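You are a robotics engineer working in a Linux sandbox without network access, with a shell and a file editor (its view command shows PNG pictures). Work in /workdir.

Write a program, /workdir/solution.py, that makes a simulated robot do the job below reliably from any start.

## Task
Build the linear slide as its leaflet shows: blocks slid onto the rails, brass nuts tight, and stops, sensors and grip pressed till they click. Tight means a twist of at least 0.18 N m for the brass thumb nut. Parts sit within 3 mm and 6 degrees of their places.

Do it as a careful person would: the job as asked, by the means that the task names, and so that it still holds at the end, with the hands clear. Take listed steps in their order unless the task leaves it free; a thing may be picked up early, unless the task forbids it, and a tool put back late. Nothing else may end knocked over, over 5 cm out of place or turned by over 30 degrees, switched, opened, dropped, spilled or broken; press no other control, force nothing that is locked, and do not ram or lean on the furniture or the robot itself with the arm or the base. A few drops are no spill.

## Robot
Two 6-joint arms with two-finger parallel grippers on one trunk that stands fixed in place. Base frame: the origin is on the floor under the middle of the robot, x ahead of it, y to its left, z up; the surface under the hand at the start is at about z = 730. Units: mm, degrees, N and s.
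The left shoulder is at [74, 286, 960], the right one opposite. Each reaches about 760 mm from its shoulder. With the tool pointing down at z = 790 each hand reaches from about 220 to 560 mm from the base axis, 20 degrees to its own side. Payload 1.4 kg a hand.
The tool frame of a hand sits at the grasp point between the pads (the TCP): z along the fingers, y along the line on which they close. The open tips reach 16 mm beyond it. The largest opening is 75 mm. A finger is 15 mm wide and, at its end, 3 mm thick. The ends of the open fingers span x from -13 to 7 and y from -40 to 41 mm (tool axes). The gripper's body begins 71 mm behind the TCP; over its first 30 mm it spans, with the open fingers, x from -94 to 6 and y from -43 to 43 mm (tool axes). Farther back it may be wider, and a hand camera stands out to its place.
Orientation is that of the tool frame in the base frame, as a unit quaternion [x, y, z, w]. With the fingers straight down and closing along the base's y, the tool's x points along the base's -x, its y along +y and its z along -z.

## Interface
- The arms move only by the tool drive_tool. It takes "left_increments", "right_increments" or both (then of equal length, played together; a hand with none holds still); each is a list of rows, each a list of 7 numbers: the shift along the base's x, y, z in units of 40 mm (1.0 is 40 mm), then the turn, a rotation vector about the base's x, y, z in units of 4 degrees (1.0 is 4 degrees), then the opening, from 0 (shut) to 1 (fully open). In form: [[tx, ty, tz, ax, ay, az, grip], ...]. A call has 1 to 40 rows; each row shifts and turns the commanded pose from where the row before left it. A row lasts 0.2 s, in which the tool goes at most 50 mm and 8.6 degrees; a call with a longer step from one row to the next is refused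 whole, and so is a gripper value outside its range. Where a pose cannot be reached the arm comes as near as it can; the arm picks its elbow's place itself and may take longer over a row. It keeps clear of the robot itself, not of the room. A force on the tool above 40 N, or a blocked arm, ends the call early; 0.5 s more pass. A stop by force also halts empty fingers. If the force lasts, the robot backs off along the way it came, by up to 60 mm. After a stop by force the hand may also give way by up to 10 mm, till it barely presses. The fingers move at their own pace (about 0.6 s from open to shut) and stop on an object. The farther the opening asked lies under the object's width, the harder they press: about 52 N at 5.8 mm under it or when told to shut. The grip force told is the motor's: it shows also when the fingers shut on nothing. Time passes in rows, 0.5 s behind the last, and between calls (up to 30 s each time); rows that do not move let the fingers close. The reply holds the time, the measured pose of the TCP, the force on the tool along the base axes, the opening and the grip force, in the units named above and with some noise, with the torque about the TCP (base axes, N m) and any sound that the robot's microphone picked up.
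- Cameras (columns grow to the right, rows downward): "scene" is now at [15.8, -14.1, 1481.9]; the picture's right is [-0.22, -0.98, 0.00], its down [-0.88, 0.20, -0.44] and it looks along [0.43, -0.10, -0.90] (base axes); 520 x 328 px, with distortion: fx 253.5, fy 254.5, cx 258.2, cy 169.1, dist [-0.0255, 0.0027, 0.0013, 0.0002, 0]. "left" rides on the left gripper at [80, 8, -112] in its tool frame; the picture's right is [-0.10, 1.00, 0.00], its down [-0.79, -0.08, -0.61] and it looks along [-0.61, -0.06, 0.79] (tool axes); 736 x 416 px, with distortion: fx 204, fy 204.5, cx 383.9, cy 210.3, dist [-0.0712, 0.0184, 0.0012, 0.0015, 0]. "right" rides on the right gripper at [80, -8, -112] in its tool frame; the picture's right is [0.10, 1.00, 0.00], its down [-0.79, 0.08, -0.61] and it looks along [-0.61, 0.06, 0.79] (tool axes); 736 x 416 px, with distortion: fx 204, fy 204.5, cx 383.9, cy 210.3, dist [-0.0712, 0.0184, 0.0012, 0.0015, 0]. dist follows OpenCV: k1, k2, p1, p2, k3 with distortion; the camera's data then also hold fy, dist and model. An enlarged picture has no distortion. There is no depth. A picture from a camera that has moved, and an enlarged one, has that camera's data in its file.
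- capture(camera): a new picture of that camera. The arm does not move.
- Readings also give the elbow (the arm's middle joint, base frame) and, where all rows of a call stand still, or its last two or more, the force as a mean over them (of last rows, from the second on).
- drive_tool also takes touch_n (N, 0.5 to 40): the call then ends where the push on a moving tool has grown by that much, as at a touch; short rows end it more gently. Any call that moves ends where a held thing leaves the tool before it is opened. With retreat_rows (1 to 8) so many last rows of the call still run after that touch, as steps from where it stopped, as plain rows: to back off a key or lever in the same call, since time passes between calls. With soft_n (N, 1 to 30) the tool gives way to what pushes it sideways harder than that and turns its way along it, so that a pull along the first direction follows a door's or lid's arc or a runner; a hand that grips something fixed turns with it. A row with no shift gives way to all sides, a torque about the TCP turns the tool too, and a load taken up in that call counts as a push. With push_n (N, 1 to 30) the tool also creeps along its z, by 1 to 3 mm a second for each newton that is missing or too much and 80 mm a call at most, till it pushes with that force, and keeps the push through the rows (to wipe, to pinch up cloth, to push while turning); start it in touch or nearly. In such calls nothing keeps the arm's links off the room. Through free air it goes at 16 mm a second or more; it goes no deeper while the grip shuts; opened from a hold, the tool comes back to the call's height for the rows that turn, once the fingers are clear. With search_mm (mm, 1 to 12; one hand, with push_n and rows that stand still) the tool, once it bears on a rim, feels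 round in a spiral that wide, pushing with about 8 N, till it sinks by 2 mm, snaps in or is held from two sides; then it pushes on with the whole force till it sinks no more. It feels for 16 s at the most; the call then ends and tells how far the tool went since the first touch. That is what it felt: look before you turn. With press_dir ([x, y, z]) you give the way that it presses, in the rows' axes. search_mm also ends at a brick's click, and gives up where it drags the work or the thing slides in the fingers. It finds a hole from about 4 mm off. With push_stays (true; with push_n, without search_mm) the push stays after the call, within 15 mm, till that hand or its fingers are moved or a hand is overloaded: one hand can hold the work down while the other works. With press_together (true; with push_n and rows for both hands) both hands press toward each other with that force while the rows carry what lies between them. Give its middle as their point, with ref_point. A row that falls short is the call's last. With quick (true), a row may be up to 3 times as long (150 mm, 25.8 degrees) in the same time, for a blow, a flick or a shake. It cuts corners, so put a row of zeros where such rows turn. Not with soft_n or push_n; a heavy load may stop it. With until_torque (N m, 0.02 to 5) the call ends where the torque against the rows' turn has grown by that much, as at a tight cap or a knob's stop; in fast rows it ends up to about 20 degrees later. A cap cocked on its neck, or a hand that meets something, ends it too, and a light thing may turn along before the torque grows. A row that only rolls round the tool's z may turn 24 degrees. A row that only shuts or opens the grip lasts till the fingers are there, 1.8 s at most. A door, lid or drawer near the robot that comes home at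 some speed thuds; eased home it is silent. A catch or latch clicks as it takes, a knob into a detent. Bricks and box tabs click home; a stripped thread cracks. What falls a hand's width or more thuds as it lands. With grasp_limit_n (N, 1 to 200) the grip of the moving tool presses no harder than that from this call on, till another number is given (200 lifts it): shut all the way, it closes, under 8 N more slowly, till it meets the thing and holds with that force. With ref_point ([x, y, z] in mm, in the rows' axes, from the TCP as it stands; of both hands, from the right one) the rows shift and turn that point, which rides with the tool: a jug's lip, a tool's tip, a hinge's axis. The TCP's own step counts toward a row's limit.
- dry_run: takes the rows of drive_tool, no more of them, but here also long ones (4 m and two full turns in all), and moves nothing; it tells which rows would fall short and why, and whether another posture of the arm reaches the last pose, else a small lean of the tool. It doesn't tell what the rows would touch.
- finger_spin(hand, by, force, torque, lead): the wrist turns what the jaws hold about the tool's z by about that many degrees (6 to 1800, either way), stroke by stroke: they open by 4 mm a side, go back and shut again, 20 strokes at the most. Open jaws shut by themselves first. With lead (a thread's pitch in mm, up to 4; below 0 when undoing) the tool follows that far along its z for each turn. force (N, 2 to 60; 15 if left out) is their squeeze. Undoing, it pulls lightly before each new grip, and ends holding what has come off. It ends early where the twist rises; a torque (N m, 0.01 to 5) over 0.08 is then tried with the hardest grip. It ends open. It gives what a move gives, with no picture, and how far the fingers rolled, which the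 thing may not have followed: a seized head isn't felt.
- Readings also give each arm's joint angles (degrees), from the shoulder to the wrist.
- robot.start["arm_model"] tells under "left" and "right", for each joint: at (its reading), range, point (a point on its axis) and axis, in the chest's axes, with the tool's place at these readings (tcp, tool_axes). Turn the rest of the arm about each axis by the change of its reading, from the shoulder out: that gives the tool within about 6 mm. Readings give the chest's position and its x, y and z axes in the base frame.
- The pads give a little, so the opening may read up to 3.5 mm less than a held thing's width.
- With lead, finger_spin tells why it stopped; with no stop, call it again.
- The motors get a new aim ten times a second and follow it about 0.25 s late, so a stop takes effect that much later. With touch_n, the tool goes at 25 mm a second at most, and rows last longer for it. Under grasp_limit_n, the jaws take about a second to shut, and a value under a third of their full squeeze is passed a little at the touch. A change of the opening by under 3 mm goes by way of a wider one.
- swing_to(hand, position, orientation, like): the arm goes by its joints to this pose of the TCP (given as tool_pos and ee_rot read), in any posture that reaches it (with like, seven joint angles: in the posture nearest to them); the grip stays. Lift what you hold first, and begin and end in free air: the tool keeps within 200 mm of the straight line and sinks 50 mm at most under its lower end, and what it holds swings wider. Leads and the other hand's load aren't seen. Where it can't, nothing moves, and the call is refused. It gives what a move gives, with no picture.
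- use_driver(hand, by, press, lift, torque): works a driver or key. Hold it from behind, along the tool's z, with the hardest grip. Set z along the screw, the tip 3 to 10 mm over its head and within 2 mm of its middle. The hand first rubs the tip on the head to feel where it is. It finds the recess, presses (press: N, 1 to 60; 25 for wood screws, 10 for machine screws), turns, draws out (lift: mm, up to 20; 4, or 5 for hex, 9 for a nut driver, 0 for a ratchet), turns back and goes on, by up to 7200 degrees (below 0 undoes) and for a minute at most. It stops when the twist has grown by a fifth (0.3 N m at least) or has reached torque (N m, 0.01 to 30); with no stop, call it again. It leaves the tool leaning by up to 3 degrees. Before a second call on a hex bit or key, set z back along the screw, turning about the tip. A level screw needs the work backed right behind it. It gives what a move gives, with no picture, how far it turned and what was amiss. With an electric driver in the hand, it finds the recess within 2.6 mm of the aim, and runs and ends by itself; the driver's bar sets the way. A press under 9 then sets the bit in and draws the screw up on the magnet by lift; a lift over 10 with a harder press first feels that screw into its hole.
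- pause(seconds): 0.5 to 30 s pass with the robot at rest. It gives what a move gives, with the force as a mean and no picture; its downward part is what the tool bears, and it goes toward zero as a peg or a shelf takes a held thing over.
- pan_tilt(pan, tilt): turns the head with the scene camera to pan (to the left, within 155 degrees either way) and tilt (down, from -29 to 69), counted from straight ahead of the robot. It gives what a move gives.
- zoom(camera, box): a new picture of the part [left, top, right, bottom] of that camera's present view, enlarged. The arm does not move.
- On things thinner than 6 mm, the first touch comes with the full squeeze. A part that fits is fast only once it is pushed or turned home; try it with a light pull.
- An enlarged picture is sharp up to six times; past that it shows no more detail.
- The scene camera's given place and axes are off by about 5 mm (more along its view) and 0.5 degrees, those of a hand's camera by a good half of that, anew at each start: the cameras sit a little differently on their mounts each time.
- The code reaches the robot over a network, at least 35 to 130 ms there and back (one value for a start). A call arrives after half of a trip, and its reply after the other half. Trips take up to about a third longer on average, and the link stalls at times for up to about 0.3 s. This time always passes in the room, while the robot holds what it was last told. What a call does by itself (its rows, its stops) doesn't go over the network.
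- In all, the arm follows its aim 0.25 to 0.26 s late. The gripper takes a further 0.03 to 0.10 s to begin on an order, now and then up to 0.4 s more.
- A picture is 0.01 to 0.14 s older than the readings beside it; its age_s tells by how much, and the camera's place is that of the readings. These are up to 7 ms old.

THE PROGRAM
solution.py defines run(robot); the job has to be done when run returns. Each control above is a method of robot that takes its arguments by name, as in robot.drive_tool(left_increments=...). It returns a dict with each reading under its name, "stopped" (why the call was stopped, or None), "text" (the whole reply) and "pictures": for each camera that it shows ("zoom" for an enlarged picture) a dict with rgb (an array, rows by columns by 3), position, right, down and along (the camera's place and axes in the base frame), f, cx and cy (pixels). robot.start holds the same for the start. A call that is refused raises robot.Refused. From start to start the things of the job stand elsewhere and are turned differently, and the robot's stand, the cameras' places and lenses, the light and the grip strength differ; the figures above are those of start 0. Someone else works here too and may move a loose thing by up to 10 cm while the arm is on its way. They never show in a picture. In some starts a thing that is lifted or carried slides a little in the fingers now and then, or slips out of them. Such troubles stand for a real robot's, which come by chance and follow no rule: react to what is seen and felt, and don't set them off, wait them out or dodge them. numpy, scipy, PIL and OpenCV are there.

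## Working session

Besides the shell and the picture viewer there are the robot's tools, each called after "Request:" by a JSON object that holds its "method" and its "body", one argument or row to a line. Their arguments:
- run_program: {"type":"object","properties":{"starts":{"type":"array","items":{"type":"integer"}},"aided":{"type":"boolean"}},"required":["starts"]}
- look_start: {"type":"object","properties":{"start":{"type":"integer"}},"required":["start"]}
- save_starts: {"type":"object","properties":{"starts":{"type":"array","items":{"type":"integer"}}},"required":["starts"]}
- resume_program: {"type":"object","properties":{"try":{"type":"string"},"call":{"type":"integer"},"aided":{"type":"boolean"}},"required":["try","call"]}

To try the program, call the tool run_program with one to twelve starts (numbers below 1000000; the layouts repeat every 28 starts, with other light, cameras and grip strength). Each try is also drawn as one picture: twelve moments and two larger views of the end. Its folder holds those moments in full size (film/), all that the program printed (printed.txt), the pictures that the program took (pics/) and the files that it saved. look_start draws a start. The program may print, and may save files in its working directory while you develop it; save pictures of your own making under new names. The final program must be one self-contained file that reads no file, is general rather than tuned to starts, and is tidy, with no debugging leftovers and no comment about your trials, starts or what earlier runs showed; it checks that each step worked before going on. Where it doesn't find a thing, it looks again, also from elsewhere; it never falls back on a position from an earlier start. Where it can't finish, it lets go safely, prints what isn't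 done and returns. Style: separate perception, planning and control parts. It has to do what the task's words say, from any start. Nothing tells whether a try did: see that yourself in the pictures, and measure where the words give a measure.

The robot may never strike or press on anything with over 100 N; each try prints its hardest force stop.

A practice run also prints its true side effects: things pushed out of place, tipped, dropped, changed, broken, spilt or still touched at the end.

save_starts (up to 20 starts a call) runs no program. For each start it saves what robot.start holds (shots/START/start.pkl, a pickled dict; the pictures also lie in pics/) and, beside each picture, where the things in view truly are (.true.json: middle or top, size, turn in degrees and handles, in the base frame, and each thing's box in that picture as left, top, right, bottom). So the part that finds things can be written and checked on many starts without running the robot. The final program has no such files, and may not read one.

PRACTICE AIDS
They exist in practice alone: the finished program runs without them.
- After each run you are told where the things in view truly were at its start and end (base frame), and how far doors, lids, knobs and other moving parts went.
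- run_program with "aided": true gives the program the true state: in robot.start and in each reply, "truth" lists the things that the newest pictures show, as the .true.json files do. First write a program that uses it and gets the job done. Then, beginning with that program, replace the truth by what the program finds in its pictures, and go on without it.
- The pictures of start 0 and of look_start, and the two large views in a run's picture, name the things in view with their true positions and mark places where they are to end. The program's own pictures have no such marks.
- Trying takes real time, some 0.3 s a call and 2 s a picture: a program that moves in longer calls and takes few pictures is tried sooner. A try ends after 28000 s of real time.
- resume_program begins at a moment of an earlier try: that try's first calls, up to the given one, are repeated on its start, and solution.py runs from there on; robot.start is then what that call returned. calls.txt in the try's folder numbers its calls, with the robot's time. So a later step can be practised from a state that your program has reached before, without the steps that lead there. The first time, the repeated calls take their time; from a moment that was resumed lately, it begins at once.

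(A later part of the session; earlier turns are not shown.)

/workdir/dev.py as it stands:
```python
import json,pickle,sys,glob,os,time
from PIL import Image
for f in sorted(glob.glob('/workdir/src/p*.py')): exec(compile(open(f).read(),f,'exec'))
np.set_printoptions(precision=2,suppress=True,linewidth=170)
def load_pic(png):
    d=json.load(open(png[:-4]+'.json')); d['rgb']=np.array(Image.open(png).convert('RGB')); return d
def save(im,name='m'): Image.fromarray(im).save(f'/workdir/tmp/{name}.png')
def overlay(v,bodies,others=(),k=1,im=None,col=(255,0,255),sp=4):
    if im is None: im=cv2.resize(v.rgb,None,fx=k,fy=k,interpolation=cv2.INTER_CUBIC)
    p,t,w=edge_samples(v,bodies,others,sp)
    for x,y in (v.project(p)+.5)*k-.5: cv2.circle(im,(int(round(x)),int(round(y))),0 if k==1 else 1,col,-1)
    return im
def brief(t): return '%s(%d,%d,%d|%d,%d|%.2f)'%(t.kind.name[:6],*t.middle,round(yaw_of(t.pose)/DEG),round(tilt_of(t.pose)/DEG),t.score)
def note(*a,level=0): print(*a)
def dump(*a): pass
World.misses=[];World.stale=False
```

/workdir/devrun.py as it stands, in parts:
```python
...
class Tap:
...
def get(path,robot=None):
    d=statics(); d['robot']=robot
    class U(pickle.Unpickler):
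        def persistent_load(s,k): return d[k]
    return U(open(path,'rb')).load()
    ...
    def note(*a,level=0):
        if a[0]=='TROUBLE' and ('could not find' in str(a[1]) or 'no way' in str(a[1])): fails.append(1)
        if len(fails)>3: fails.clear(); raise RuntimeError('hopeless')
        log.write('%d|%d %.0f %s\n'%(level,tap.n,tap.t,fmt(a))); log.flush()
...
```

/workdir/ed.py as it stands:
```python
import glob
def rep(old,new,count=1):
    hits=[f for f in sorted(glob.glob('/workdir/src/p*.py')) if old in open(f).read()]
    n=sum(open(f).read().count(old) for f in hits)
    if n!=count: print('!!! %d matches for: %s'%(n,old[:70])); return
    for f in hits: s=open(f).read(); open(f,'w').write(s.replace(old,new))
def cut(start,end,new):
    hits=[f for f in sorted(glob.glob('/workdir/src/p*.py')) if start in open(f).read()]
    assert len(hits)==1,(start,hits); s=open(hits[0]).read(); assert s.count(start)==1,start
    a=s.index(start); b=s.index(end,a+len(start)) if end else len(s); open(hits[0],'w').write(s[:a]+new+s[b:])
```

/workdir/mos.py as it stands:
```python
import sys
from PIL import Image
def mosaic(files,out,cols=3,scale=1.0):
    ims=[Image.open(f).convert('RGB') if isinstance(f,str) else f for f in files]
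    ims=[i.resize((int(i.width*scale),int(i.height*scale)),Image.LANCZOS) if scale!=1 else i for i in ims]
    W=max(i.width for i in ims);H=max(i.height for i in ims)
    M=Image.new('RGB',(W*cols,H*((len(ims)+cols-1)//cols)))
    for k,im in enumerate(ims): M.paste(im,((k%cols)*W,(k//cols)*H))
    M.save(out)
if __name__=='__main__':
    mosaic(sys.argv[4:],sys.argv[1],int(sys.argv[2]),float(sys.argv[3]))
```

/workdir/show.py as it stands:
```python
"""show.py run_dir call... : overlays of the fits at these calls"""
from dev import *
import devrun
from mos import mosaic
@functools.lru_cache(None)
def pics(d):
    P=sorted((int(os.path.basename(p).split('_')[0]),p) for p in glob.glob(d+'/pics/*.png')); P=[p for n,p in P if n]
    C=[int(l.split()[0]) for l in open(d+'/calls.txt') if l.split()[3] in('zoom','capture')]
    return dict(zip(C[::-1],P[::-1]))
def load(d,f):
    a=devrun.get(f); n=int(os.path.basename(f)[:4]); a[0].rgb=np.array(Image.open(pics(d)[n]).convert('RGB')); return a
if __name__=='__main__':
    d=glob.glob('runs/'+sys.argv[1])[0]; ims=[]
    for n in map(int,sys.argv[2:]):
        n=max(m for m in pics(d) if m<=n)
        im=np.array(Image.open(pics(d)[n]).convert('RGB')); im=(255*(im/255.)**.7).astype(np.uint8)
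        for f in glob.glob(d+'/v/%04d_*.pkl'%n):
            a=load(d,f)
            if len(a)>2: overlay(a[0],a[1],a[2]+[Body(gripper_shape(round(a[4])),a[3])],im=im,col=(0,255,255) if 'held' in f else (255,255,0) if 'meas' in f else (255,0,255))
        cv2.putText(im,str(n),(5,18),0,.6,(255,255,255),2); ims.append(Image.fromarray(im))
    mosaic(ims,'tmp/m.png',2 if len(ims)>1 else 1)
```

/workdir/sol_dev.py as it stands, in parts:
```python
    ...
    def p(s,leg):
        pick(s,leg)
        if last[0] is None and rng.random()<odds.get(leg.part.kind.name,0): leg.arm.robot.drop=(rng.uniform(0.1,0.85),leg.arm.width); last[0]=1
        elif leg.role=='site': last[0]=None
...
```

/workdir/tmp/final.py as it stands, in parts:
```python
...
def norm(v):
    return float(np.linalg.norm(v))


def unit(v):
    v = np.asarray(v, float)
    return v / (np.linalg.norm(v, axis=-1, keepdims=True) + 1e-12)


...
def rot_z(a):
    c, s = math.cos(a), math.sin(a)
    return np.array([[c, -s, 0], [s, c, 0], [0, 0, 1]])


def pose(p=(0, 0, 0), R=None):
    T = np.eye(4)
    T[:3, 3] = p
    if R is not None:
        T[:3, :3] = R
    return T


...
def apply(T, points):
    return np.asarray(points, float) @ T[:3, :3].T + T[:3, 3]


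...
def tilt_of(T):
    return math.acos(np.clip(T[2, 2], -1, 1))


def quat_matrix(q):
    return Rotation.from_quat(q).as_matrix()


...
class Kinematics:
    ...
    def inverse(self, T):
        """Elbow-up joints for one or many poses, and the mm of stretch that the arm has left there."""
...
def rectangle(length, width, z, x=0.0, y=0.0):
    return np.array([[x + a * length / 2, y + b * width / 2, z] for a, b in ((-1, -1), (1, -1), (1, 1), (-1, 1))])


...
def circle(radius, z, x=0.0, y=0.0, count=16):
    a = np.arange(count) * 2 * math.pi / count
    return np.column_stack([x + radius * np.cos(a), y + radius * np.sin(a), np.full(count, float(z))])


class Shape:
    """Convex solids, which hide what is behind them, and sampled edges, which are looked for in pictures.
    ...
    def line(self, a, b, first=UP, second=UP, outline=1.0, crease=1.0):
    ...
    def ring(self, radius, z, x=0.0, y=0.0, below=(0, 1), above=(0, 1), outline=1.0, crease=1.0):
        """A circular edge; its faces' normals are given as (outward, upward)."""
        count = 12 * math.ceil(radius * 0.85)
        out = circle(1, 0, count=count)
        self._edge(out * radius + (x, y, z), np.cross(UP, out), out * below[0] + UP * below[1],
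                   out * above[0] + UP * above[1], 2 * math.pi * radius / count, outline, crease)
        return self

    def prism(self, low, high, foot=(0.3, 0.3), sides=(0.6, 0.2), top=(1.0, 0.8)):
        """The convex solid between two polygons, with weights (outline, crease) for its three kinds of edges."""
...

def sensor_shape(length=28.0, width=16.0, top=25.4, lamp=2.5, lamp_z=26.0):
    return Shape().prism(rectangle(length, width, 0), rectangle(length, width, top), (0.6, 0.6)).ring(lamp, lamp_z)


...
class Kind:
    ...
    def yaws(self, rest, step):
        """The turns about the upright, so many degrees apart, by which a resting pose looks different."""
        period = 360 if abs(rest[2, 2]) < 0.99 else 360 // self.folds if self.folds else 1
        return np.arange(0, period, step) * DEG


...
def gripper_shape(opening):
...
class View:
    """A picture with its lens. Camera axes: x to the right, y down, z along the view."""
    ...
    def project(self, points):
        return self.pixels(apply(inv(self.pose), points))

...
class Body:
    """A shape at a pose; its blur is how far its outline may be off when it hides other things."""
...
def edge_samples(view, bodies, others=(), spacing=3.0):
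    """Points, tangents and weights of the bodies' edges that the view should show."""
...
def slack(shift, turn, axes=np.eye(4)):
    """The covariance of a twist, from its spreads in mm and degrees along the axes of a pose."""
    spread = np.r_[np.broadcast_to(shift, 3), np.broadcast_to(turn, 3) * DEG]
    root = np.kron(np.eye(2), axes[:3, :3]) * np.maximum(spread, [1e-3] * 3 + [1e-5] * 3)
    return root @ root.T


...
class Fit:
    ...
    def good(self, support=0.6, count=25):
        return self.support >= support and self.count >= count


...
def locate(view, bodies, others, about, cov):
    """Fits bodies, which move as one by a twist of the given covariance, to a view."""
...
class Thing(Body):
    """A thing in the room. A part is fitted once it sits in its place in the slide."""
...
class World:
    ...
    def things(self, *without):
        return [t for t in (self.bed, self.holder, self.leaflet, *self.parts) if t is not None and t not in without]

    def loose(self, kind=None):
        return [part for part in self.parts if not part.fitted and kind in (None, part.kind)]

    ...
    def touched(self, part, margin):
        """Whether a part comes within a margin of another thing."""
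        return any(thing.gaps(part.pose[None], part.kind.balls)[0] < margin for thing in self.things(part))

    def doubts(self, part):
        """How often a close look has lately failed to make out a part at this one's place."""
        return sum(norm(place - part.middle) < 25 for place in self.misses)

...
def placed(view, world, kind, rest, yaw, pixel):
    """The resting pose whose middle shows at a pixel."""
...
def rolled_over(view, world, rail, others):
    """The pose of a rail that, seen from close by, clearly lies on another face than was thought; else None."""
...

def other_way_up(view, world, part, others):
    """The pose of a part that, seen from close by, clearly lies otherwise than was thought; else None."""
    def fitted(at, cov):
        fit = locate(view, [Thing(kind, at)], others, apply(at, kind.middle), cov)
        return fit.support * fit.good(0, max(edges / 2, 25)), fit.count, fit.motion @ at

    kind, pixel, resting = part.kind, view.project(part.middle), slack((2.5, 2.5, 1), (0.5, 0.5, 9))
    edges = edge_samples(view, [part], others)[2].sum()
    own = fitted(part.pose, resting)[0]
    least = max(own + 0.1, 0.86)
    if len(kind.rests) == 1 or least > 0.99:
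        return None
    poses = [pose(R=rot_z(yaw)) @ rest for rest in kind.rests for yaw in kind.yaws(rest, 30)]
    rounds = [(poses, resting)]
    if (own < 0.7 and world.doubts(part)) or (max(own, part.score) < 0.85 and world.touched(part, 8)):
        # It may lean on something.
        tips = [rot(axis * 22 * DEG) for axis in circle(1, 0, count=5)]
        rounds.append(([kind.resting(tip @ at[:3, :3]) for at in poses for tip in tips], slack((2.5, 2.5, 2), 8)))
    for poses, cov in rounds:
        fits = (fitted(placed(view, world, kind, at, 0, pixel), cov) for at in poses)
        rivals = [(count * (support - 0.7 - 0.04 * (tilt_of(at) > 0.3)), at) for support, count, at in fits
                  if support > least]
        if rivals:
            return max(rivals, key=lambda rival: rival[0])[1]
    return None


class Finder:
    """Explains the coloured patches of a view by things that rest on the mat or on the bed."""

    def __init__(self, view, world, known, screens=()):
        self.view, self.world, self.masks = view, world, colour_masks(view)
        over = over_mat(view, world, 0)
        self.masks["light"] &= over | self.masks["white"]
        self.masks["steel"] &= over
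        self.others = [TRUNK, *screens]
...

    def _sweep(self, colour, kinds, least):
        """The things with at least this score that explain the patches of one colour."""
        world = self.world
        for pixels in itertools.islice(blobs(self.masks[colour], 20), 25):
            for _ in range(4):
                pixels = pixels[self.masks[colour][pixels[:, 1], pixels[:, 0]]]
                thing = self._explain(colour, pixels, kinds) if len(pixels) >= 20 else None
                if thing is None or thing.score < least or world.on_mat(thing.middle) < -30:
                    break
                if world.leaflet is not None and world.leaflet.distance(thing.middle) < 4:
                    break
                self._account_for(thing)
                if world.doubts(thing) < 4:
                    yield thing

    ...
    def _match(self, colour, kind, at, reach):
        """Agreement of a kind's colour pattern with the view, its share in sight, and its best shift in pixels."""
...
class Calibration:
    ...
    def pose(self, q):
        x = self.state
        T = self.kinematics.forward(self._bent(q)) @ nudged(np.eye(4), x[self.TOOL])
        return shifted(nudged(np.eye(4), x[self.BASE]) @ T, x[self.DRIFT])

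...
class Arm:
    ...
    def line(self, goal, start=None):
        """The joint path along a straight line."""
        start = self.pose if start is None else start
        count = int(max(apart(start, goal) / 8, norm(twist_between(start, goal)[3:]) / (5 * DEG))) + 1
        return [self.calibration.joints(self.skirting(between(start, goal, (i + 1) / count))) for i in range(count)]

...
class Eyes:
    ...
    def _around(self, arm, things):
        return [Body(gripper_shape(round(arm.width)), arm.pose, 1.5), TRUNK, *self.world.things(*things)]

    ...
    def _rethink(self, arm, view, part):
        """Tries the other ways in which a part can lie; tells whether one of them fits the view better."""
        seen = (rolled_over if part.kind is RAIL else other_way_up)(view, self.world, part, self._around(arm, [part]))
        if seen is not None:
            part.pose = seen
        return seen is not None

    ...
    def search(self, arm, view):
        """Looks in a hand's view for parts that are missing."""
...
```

View /workdir/tmp/m.png

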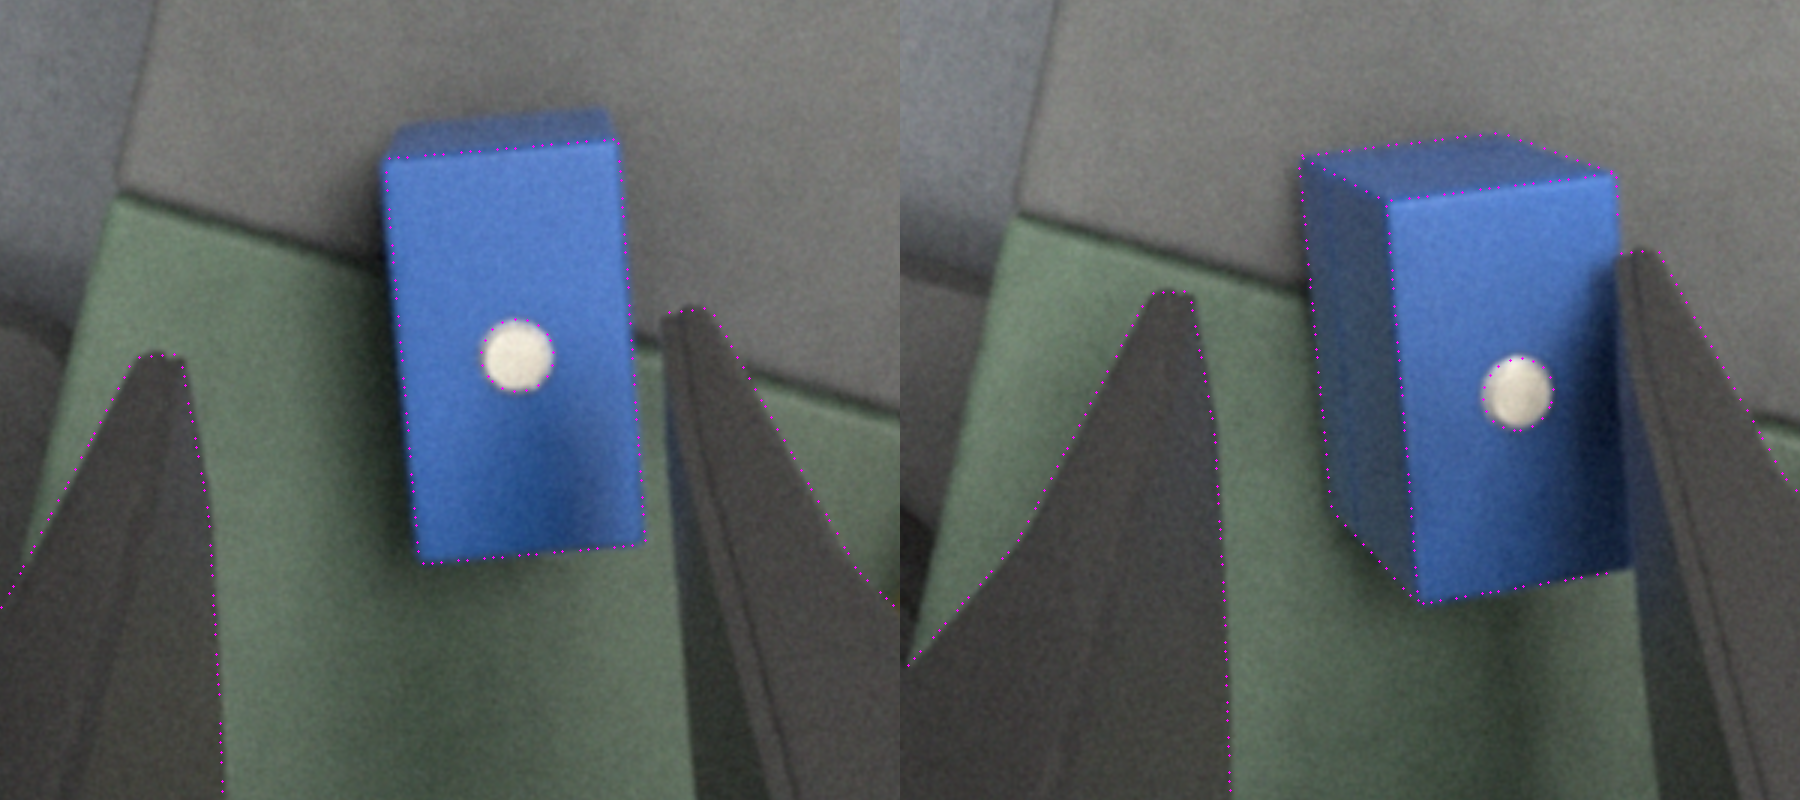

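```bash
cd /workdir && cat src/p1_shapes.py | sed -n 1,133p; sed -n 60,156p src/p3_view.py; sed -n 179,262p src/p3_view.py
```

```text
# ---------------------------------------------------------------------------------------------------
# Models of the parts and of the gripper
# ---------------------------------------------------------------------------------------------------

UNSEEN = (0, 0)


def rectangle(length, width, z, x=0.0, y=0.0):
    return np.array([[x + a * length / 2, y + b * width / 2, z] for a, b in ((-1, -1), (1, -1), (1, 1), (-1, 1))])


def section(x, width, low, high):
    return np.array([[x, -width / 2, low], [x, width / 2, low], [x, width / 2, high], [x, -width / 2, high]])


def circle(radius, z, x=0.0, y=0.0, count=16):
    a = np.arange(count) * 2 * math.pi / count
    return np.column_stack([x + radius * np.cos(a), y + radius * np.sin(a), np.full(count, float(z))])


class Shape:
    """Convex solids, which hide what is behind them, and sampled edges, which are looked for in pictures.

    An edge sample holds a point, a tangent, the normals of its two faces, the length that it stands for,
    and how well it shows as an outline and as a crease. A solid's tint tells whether it has the colour
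    by which its part is found (1), may have it (0), or has another (-1).
    """

    def __init__(self):
        self.edges = np.zeros((0, 15))
        self.barrels, self.solids, self.patches = [], [], []
        self.corners = np.zeros((0, 3))
        self.tint = 1

    def tinted(self, tint):
        self.tint = tint
        return self

    def patch(self, corners, tint):
        self.patches.append((corners, tint))
        return self

    def _edge(self, points, tangents, first, second, length, outline, crease):
        columns = [np.broadcast_to(c, (len(points), 3))
                   for c in (points, tangents, first, second, (length, outline, crease))]
        self.edges = np.vstack([self.edges, np.hstack(columns)])

    def line(self, a, b, first=UP, second=UP, outline=1.0, crease=1.0):
        a, b = np.asarray(a, float), np.asarray(b, float)
        length = norm(b - a)
        count = int(length / (1.2 if length > 100 else 0.6) + 0.01)
        if count > 0 and max(outline, crease) > 0:
            t = (np.arange(count)[:, None] + 0.5) / count
            self._edge(a + t * (b - a), unit(b - a), first, second, length / count, outline, crease)
        return self

    def ring(self, radius, z, x=0.0, y=0.0, below=(0, 1), above=(0, 1), outline=1.0, crease=1.0):
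        """A circular edge; its faces' normals are given as (outward, upward)."""
        count = 12 * math.ceil(radius * 0.85)
        out = circle(1, 0, count=count)
        self._edge(out * radius + (x, y, z), np.cross(UP, out), out * below[0] + UP * below[1],
                   out * above[0] + UP * above[1], 2 * math.pi * radius / count, outline, crease)
        return self

    def prism(self, low, high, foot=(0.3, 0.3), sides=(0.6, 0.2), top=(1.0, 0.8)):
        """The convex solid between two polygons, with weights (outline, crease) for its three kinds of edges."""
        low, high = np.asarray(low, float), np.asarray(high, float)
        corners = np.vstack([low, high])
        middle, after = corners.mean(0), np.roll(np.arange(len(low)), -1)
        anchors = np.vstack([(low + high + low[after] + high[after]) / 4, low[:1], high[:1]])
        normals = unit(np.vstack([np.cross(high[after] - low, high - low[after]),
                                  [np.cross(p[1] - p[0], p[2] - p[0]) for p in (low, high)]]))
        normals *= np.sign(np.sum(normals * (anchors - middle), 1))[:, None]
        self.solids.append((normals, np.sum(normals * anchors, 1), middle,
                            np.linalg.norm(corners - middle, axis=1).max()))
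        self.corners = np.vstack([self.corners, corners])
        for i, j in enumerate(after):
            self.line(low[i], low[j], normals[i], normals[-2], *foot)
            self.line(high[i], high[j], normals[i], normals[-1], *top)
            self.line(low[j], high[j], normals[i], normals[j], *sides)
        return self.patch(corners, self.tint)

    def bulk(self, low, high):
        return self.prism(low, high, UNSEEN, UNSEEN, UNSEEN)

    def lathe(self, profile, x=0.0, y=0.0, foot=(0.3, 0.3), outline=1.0, crease=0.5):
        """A round solid about an upright axis; the profile lists (radius, z) upwards."""
        steps = list(zip(profile, profile[1:]))
        normals = [(0, -1)] + [unit((b[1] - a[1], a[0] - b[0])) for a, b in steps] + [(0, 1)]
        for i, (radius, z) in enumerate(profile):
            self.ring(radius, z, x, y, normals[i], normals[i + 1], *(foot if i == 0 else (outline, crease)))
        for a, b in steps:
            self.bulk(circle(*a, x, y, 12), circle(*b, x, y, 12))
            if a[0] == b[0]:
                self.barrels.append((x, y, a[0], a[1], b[1], outline))
        return self

    def seen_edges(self, eye):
        """Points, tangents, lengths and weights of the edges that face an eye in the shape's frame."""
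        e = self.edges
        sight = unit(eye - e[:, :3])
        first, second = np.sum(sight * e[:, 6:9], 1), np.sum(sight * e[:, 9:12], 1)
        weight = np.where(np.minimum(first, second) > 0, e[:, 14], e[:, 13]) * (np.maximum(first, second) > 0.1)
        parts = [np.column_stack([e[:, :6], e[:, 12], weight])[weight > 0]]
        for x, y, radius, low, high, outline in self.barrels:
            distance = math.hypot(eye[0] - x, eye[1] - y)
            if distance > radius * 1.2:
                z = np.arange(low + 0.3, high, 0.6)
                for side in (-1, 1):
                    a = math.atan2(eye[1] - y, eye[0] - x) + side * math.acos(radius / distance)
                    rows = np.tile([x + radius * math.cos(a), y + radius * math.sin(a), 0, 0, 0, 1, 0.6, outline],
                                   (len(z), 1))
                    rows[:, 2] = z
                    parts.append(rows)
        return np.vstack(parts)

    def hides(self, eye, points, grow):
        """Which sight lines from the eye to the points pass through the shape, grown by some mm."""
        hidden = np.zeros(len(points), bool)
        sight = points - eye
        length = np.linalg.norm(sight, axis=1) + 1e-9
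        for normals, offsets, middle, radius in self.solids:
            ahead = sight @ (middle - eye) / length
            miss = norm(middle - eye) ** 2 - ahead ** 2 + (ahead - np.clip(ahead, 0, length)) ** 2
            near = np.flatnonzero(miss < (radius + 2 * max(grow, 0)) ** 2)
            if len(near):
                rate = sight[near] @ normals.T
                t = (offsets + grow - normals @ eye) / np.where(np.abs(rate) < 1e-9, 1e-9, rate)
                enter, leave = np.where(rate < 0, t, 0).max(1), np.where(rate >= 0, t, 1).min(1)
                hidden[near] |= np.maximum(enter, 0) < np.minimum(leave, 1)
        return hidden
            image = cv2.transform(image, np.array([[0.33, 0.34, 0.33], [1, -1, 0], [0.4, 0.4, -0.8]], np.float32))
            gain = (blur + 0.5) / 8 / np.sqrt((level + 25) / 125)
            self._slopes[blur] = (cv2.Sobel(image, -1, 1, 0) * gain, cv2.Sobel(image, -1, 0, 1) * gain)
        return self._slopes[blur]

    def contrast(self, pixels, normals, blur):
        """Strength of edges that run across the normals, at an array of pixels for each normal."""
        grid = pixels.astype(np.float32)
        gx, gy = (cv2.remap(g, grid, None, cv2.INTER_LINEAR) for g in self.slopes(blur))
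        nx, ny = (normals[:, i, None, None].astype(np.float32) for i in (0, 1))
        across = np.sqrt(np.sum((gx * nx + gy * ny) ** 2, -1))
        lengthwise = np.sqrt(np.sum((gy * nx - gx * ny) ** 2, -1))
        return np.maximum(across - 0.7 * lengthwise, 0)


class Body:
    """A shape at a pose; its blur is how far its outline may be off when it hides other things."""

    def __init__(self, shape, at, blur=0.7):
        self.shape, self.pose, self.blur = shape, at, blur

    def moved(self, motion):
        return Body(self.shape, motion @ self.pose, self.blur)

    def in_view(self, view):
        local = apply(inv(view.pose) @ self.pose, self.shape.corners)
        pixels = view.pixels(local)
        return local[:, 2].max() > 0 and np.all(pixels.max(0) > 0) and np.all(pixels.min(0) < (view.width, view.height))


def edge_samples(view, bodies, others=(), spacing=3.0):
    """Points, tangents and weights of the bodies' edges that the view should show."""
    rows, owners, eye = [np.zeros((0, 7))], [], view.pose[:3, 3]
    bodies = [body for body in bodies if body.in_view(view)]
    for body in bodies:
        e = body.shape.seen_edges(apply(inv(body.pose), eye))
        points, tangents = apply(body.pose, e[:, :3]), e[:, 3:6] @ body.pose[:3, :3].T
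        pixels = view.project(points)
        span = np.linalg.norm(view.project(points + tangents * e[:, 6:7]) - pixels, axis=1)
        span = np.minimum(span, spacing) * (view.inside(pixels, 3) & (unit(points - eye) @ view.pose[:3, 2] > 0.35))
        keep = np.diff(np.floor(np.r_[0, np.cumsum(span)] / spacing + 1e-6)) > 0
        rows.append(np.column_stack([points, tangents, e[:, 7]])[keep])
        owners += [id(body)] * int(keep.sum())
    rows, owners = np.vstack(rows), np.array(owners)
    for body in [other for other in others if other.in_view(view)] + bodies:
        back = inv(body.pose)
        local, local_eye, own = apply(back, rows[:, :3]), apply(back, eye), owners == id(body)
        hidden = np.zeros(len(rows), bool)
        for chosen, grow in ((own, -0.2), (~own, body.blur)):
            if chosen.any():
                hidden[chosen] = body.shape.hides(local_eye, local[chosen], grow)
        rows, owners = rows[~hidden], owners[~hidden]
    return rows[:, :3], rows[:, 3:6], rows[:, 6]


def image_edges(view, points, tangents):
    pixels = view.project(points)
    along = unit(view.project(points + 0.2 * tangents) - pixels)
    return pixels, np.column_stack([-along[:, 1], along[:, 0]])


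def match_edges(view, pixels, normals, reach):
    """For each sample the offsets and the quality of up to three picture edges across it."""
    blur = 0.7 if reach < 9 else 1.3
    step = 0.5 if reach < 5 else 1.0
    steps = np.arange(-reach - step, reach + 1.01 * step, step)
    value = view.contrast(pixels[:, None] + normals[:, None] * steps[:, None], normals, blur)
    before, mid, after = value[:, :-2], value[:, 1:-1], value[:, 2:]
    peaks = np.where((mid > before) & (mid >= after), mid, 0)
    best = np.argsort(-peaks, 1)[:, :3]
    before, mid, after, peaks = (np.take_along_axis(a, best, 1) for a in (before, mid, after, peaks))
    offsets = steps[1:-1][best] + step * np.clip((after - before) / (2 * (2 * mid - before - after) + 1e-6), -1, 1)
    quality = np.clip((peaks - 1.2) / 4.0, 0, 1) * np.sqrt(peaks / (peaks[:, :1] + 1e-6))
    return offsets, quality


def slack(shift, turn, axes=np.eye(4)):
    """The covariance of a twist, from its spreads in mm and degrees along the axes of a pose."""
    spread = np.r_[np.broadcast_to(shift, 3), np.broadcast_to(turn, 3) * DEG]
    root = np.kron(np.eye(2), axes[:3, :3]) * np.maximum(spread, [1e-3] * 3 + [1e-5] * 3)
    return root @ root.T


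FIXED = slack(0.03, 0.01)


def motion_about(point, twist):
    return nudged(pose(point), twist) @ pose(-point)


def pixel_rates(view, points, about):
    """How the points' pixels move with a twist about a point."""
    pixels = view.project(points)
    rate = np.stack([(view.project(points + 0.1 * axis) - pixels) / 0.1 for axis in np.eye(3)], -1)
    return np.concatenate([rate, np.cross((points - about)[:, None], rate)], -1)


        offsets, quality = match_edges(view, pixels, normals, reach)
        step = np.zeros(6)
        for scale in np.geomspace(reach * 0.8, max(reach * 0.25, 0.7), 5):
            belief = quality / (1 + ((offsets - (J @ step)[:, None]) / scale) ** 2) ** 2
            pick = (np.arange(len(J)), belief.argmax(1))
            w = weights * belief[pick] * 0.25 / scale ** 2
            info = (J.T * w) @ J + prior
            step = np.linalg.solve(info, (J.T * w) @ offsets[pick] - pull)
        twist = twist + step
    close = quality * (np.abs(offsets - (J @ step)[:, None]) < 1.0 + 0.2 * view.scale_at(points.mean(0)))
    return Fit(about, twist, np.linalg.inv(info), weights, np.minimum(2 * close.max(1), 1))


def rival_twists(view, samples, about, cov, fit):
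    """Twists that may do better than a fit: they leave the edges that it has found in place, and move the others."""
    points, weights, root = apply(fit.motion, samples[0]), samples[2], np.linalg.cholesky(cov)
    pixels, normals = image_edges(view, points, samples[1] @ fit.motion[:3, :3].T)
    rates = pixel_rates(view, points, about + fit.twist[:3]) @ root
    J = np.einsum("ni,nij->nj", normals, rates)
    kept, missed = weights * fit.found, weights * (1.001 - fit.found)
    for _ in range(3):
        ways = eigh((J.T * missed) @ J, (J.T * kept) @ J + 3 * np.eye(6))[1]
        kept = weights * fit.found / (1 + (J @ unit(ways[:, -1]) / 0.5) ** 2)
    for way in unit(ways.T[:-3:-1]):
        speed = math.sqrt(missed @ (J @ way) ** 2 / missed.sum())
        amounts = np.linspace(-5.5, 5.5, 2 * int(min(4 * speed, 40)) + 3)
        moved = pixels[:, None] + (rates @ way)[:, None] * amounts[:, None]
        score = (missed + 0.3 * kept) @ np.minimum(view.contrast(moved, normals, 1.3), 8)
        best = amounts[np.argmax(score * (np.abs(amounts) * speed > 2))]
        if abs(best) * speed > 2:
            yield fit.twist + root @ way * best


def improved(view, samples, about, cov, fit):
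    """Frees a fit that has stuck with only some of its edges in place."""
    for _ in range(3):
        twists = rival_twists(view, samples, about, cov, fit) if 0.3 < fit.support < 0.94 else ()
        best = max((align(view, samples, about, cov, twist, [4, 2.5, 2]) for twist in twists),
                   key=lambda rival: rival.support, default=fit)
        if best.support < fit.support + 0.025:
            break
        fit = best
    return fit


def likely_shifts(view, samples, spread):
    """The shifts in pixels, within a covariance, that bring most edges onto edges of the picture."""
    points, tangents, weights = (column[::len(column) // 200 + 1] for column in samples)
    pixels, normals = image_edges(view, points, tangents)
    reach = np.clip(3.2 * np.sqrt(np.diag(spread)), 2, 70)
    step = max(1.5, reach.max() / 16)
    shifts = np.stack(np.meshgrid(*(np.arange(-int(r / step), int(r / step) + 1) * step for r in reach)), -1)
    flat = shifts.reshape(-1, 2)
    score = weights @ np.minimum(view.contrast(pixels[:, None] + flat, normals, 1.3 if step < 2.5 else 2.2), 8)
    score = score * (1 - 0.015 * np.sum(flat @ np.linalg.inv(spread) * flat, 1))
    score = score.reshape(shifts.shape[:2]).astype(np.float32)
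    peaks = (score >= cv2.dilate(score, np.ones((3, 3)))) & (score >= min(0.75 * score.max(), score.max()))
    return shifts[peaks][np.argsort(-score[peaks])[:3]]


def locate(view, bodies, others, about, cov):
    """Fits bodies, which move as one by a twist of the given covariance, to a view."""
    samples = edge_samples(view, bodies, others)
    if len(samples[0]) < 8:
        return Fit(about, np.zeros(6), cov)
    rates = pixel_rates(view, samples[0], about)
    mean = rates.mean(0)
    spread = mean @ cov @ mean.T + 0.3 * np.eye(2)
    gain = cov @ mean.T @ np.linalg.inv(spread)
    rest = math.sqrt(max(np.einsum("nij,jk,nik->", rates, cov - gain @ mean @ cov, rates) / len(rates), 0))
    reaches = [reach for reach in (16, 10, 6) if reach < 3 * rest] + [4, 2.5]
    best = None
    for shift in likely_shifts(view, samples, spread):
        fit = align(view, samples, about, cov, gain @ shift, reaches)
        if best is None or fit.support > best.support + 0.01:
            best = fit
        if best.support > 0.88:
            break
    if norm(mean @ best.twist) > 4:
        points, tangents, weights = edge_samples(view, [body.moved(best.motion) for body in bodies], others)
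        if len(points) < 8:
            return Fit(about, np.zeros(6), cov)
        samples = (apply(inv(best.motion), points), tangents @ best.motion[:3, :3], weights)
    return improved(view, samples, about, cov, align(view, samples, about, cov, best.twist, [2.5, 2]))
```

```bash
cd /workdir && cat > c33.py <<'E'
"""collects the close looks that ended in trouble -> tmp/ev/*.pkl"""
from show import *
import re,dev
dev.note=lambda *a,level=0:None
S=pickle.load(open(sorted(glob.glob('shots/*/start.pkl'))[0],'rb'))
M0={h:inv(pose(S[h+'_tool_pos'],quat_matrix(S[h+'_ee_rot'])))@View(S['pictures'][h]).told for h in HANDS}
def event(run,n,where):
    st=sorted(int(f[-8:-4]) for f in glob.glob('runs/%s/v/state*.pkl'%run)); a=max(s for s in st if s<n); b=min([s for s in st if s>n] or [a])
    j0,j1=(devrun.get('runs/%s/v/state%04d.pkl'%(run,s)) for s in (a,b))
    v=View(load_pic(pics('runs/'+run)[n])); p=min(j0.world.loose(),key=lambda p:norm(p.middle-where))
    sees=[f for m in range(a+1,n+1) for f in glob.glob('runs/%s/v/%04d_see.pkl'%(run,m))]
    for f in sees:
        d=devrun.get(f)
        if d[1][0].kind is p.kind and int(f[-12:-8])<n: p.pose=d[1][0].pose
    if sees and int(sees[-1][-12:-8])==n: v.pose=d[0].pose; T,wd=d[3],d[4]
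    else:
        arm=j1.hands.working; q=arm.kinematics.inverse(v.told@inv(M0[arm.hand]))[0]; T=arm.calibration.pose(q); v.pose=T@arm.mount; wd=arm.width
    return v,j0.world,p,Body(gripper_shape(round(wd)),T,1.5)
def events(*runs):
  for log in sorted(sum((glob.glob('runs/%s*/log.txt'%a) for a in runs),[])):
    run=log.split('/')[1]
    for l in open(log):
        m=re.search(r"(?:LEG|RAKE) [a-z ]+\((-?\d+),(-?\d+),(-?\d+)",l)
        if m: where=np.array(m.groups(),float)
        m=re.match(r"\d\|(\d+) \d+ TROUBLE the (block|nut|stop|grip|\w+ sensor) (lies other|is not where)",l)
        if m: yield run,int(m[1]),where
E
cat > tmp/e.py <<'E'
from ed import *
cut('def other_way_up(view, world, part, others):','class Finder:','')
rep('''    def _sweep(self, colour, kinds, least):
''','''    def other_way_up(self, part):
        """The pose of a part that, seen from close by, clearly lies otherwise than was thought; else None."""
        view, world, kind = self.view, self.world, part.kind

        def agreement(at, reach=0.0):
            return max((self._match(colour, kind, at, reach) for colour in kind.colours), key=lambda match: match[0])

        def fitted(at, cov):
            fit = locate(view, [Thing(kind, at)], self.others, apply(at, kind.middle), cov)
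            return fit.support * fit.good(0, max(edges / 2, 25)), fit.count, fit.motion @ at

        def rivals(poses, cov):
            for at in poses:
                shift = agreement(placed(view, world, kind, at, 0, pixel), 0.3)[2]
                support, count, at = fitted(placed(view, world, kind, at, 0, pixel + shift), cov)
                colour = agreement(at)[0] if support > least else 0
                colour and note("  rival", "%.2f %d %.2f" % (support, count, colour), brief(Thing(kind, at)), level=1)  # dev
                if colour > 0.55:
                    yield count * (support - 0.7 - 0.04 * (tilt_of(at) > 0.3)) * colour ** 2, at

        pixel, resting = view.project(part.middle), slack((2.5, 2.5, 1), (0.5, 0.5, 9))
        edges = edge_samples(view, [part], self.others)[2].sum()
        own = fitted(part.pose, resting)[0]
        least = max(own + 0.1, 0.86)
        note("  own %.2f %d %.2f" % (own, edges, agreement(fitted(part.pose, resting)[2])[0]), level=1)  # dev
        if len(kind.rests) == 1 or least > 0.99:
            return None
        poses = [pose(R=rot_z(yaw)) @ rest for rest in kind.rests for yaw in kind.yaws(rest, 30)]
        found = list(rivals(poses, resting))
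        may_lean = (own < 0.7 and world.doubts(part)) or (max(own, part.score) < 0.85 and world.touched(part, 8))
        if may_lean and not found:
            tips = [rot(axis * 22 * DEG) for axis in circle(1, 0, count=5)]
            found = rivals([kind.resting(tip @ at[:3, :3]) for at in poses for tip in tips], slack((2.5, 2.5, 2), 8))
        return max(found, key=lambda rival: rival[0], default=(0, None))[1]

    def _sweep(self, colour, kinds, least):
''')
rep('''        seen = (rolled_over if part.kind is RAIL else other_way_up)(view, self.world, part, self._around(arm, [part]))
''','''        world, around = self.world, self._around(arm, [part])
        if part.kind is RAIL:
            seen = rolled_over(view, world, part, around)
        else:
            seen = Finder(view, world, world.things(part), around[:1]).other_way_up(part)
''')
rep('''def sensor_shape(length=28.0, width=16.0, top=25.4, lamp=2.5, lamp_z=26.0):
    return Shape().prism(rectangle(length, width, 0), rectangle(length, width, top), (0.6, 0.6)).ring(lamp, lamp_z)
''','''def sensor_shape(length=28.0, width=16.0, top=25.4, seam=8.5, lamp=2.5, lamp_z=26.0):
    shape = Shape().prism(rectangle(length, width, 0), rectangle(length, width, top), (0.6, 0.6)).ring(lamp, lamp_z)
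    corners = rectangle(length, width, seam)
    for a, b in zip(corners, np.roll(corners, -1, 0)):
        out = unit(np.cross(b - a, UP))
        shape.line(a, b, out, out, 0, 0.4)
    return shape
''')
E
./P tmp/e.py; cat > tmp/c.py <<'E'
from c33 import *
ims=[]; notes=[]
dev.note=lambda *a,level=0:notes.append(' '.join(a))
k=int(sys.argv[1]); E=list(events(*sys.argv[2:]))
for run,n,where in E[k::2]:
    try: v,w,p,g=event(run,n,where)
    except Exception as e: print(run,n,'fail',repr(e)); continue
    notes.clear(); t=time.time(); f=Finder(v,w,w.things(p),[g]); at=f.other_way_up(p); q=at is not None and Thing(p.kind,at)
    win=[x for x in notes if q and brief(q) in x][:1]
    print(run[:3]+run[9:],n,brief(p)[:-6],notes[0],'->',win and win[0][8:-6],len(notes)-1,'%.0fs'%(time.time()-t))
    x,y=v.project(p.middle); im=cv2.getRectSubPix(overlay(v,[q or p],f.others,col=(255,0,255) if q else (0,255,255),sp=2),(260,260),(float(x),float(y))); cv2.putText(im,'%s %d'%(run[:3]+run[9:],n),(3,15),0,.5,(255,255,255),1); ims.append(im)
ims+=[ims[0]*0]*(-len(ims)%7); save(np.vstack([np.hstack(ims[i:i+7]) for i in range(0,len(ims),7)]),'m%d'%k)
E
(./P tmp/c.py 0 044 039 038 037_start24 > tmp/o0 2>&1 & ./P tmp/c.py 1 044 039 038 037_start24 > tmp/o1 2>&1; wait); cat tmp/o0 | cut -c1-130
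```

```text
03724 203 block(511,-309,739|-3,0   own 0.00 0 0.00 -> [] 0 0s
03724 437 stop(236,-36,759|0,0   own 0.00 138 -0.21 -> [] 0 1s
03724 521 stop(422,-117,744|42,66   own 0.49 77 0.57 -> [] 1 4s
03827 596 nut(187,-155,738|15,0   own 0.00 0 0.00 -> [] 0 0s
03835 195 block(282,-377,741|129,0   own 0.05 401 -0.04 -> [] 0 2s
03835 626 nut(678,-284,737|0,0   own 0.62 83 0.03 -> [] 0 1s
03841 303 block(188,-365,742|-103,0   own 0.97 155 0.66 -> [] 0 0s
03841 316 block(186,-366,757|81,161   own 0.78 96 0.64 -> 0.98 328 1.00 block(188,-365,740|77,0 2 2s
03841 331 block(196,-367,760|-82,161   own 0.22 96 0.09 -> 0.98 284 0.99 block(189,-365,740|78,0 2 2s
03948 1036 nut(258,141,742|-179,90   own 0.13 112 -0.36 -> [] 0 1s
03952 218 block(509,-308,740|-3,0   own 0.19 409 -0.03 -> [] 0 2s
03953 713 nut(386,-57,737|0,0   own 0.58 196 0.86 -> 0.91 218 0.85 nut(389,-56,737|-180,180 1 1s
03954 643 block(530,60,755|85,0   own 0.48 353 0.71 -> [] 0 2s
03954 828 block(491,-198,740|115,0   own 0.45 344 0.66 -> 0.96 398 0.86 block(488,-198,749|118,17 3 10s
03954 984 stop(537,-280,760|0,0   own 0.34 137 0.79 -> 0.98 141 0.85 stop(551,-286,737|177,180 1 1s
03954 1007 stop(567,-219,760|0,0   own 0.34 146 0.60 -> [] 0 1s
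03954 1029 stop(276,-225,759|0,0   own 0.10 141 -0.24 -> 1.00 145 0.90 stop(283,-233,738|180,180 1 1s
03956 514 stop(204,-234,742|-153,91   own 0.00 125 -0.17 -> [] 0 1s
03957 399 stop(408,-73,757|97,90   own 0.78 141 0.84 -> 0.97 154 0.83 stop(409,-70,757|120,90 1 1s
03957 415 stop(405,-62,757|62,66   own 0.20 127 0.64 -> [] 0 1s
03957 429 stop(414,-75,755|-67,90   own 0.49 174 0.87 -> 0.90 149 1.00 stop(412,-72,756|-60,90 1 1s
03957 670 nut(252,-79,737|0,0   own 0.76 197 0.50 -> [] 1 1s
03957 721 nut(443,-223,742|180,90   own 0.02 142 -0.23 -> [] 0 1s
03957 871 nut(254,127,737|0,0   own 0.71 196 0.85 -> 0.94 221 0.84 nut(254,125,737|-180,180 1 1s
04461 562 stop(409,-172,737|-180,180   own 0.21 127 -0.12 -> [] 0 1s
04464 174 block(482,-378,740|131,0   own 0.08 412 -0.14 -> 0.97 359 0.88 block(492,-410,741|134,0 2 2s
04465 1158 blue s(223,389,742|-70,0   own 0.69 177 0.70 -> 0.87 100 0.97 blue s(224,398,738|111,90 5 1s
04465 1181 blue s(227,389,738|116,90   own 0.83 152 1.00 -> [] 0 1s
04465 1220 blue s(247,376,744|134,90   own 0.56 134 0.82 -> 0.95 147 1.00 blue s(241,377,739|113,90 2 1s
04465 1245 blue s(243,379,740|-67,89   own 0.74 208 0.95 -> 0.86 176 0.97 blue s(242,376,740|112,90 1 8s
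04465 1254 blue s(245,384,746|114,29   own 0.48 192 0.92 -> 0.99 176 0.98 blue s(241,378,738|113,90 1 1s
04465 1275 blue s(253,330,741|-67,92   own 0.77 172 0.97 -> 0.99 145 0.97 blue s(250,330,739|113,90 2 1s
04465 1316 blue s(304,328,738|-72,90   own 0.86 135 0.99 -> 0.97 67 0.77 blue s(306,331,743|-71,180 1 1s
04466 261 block(258,-195,741|-178,0   own 0.00 0 0.00 -> [] 0 0s
04469 937 grip(206,159,742|0,0   own 0.00 0 0.00 -> [] 0 0s
04469 1111 grip(206,159,742|0,0   own 0.00 0 0.00 -> [] 0 0s
```

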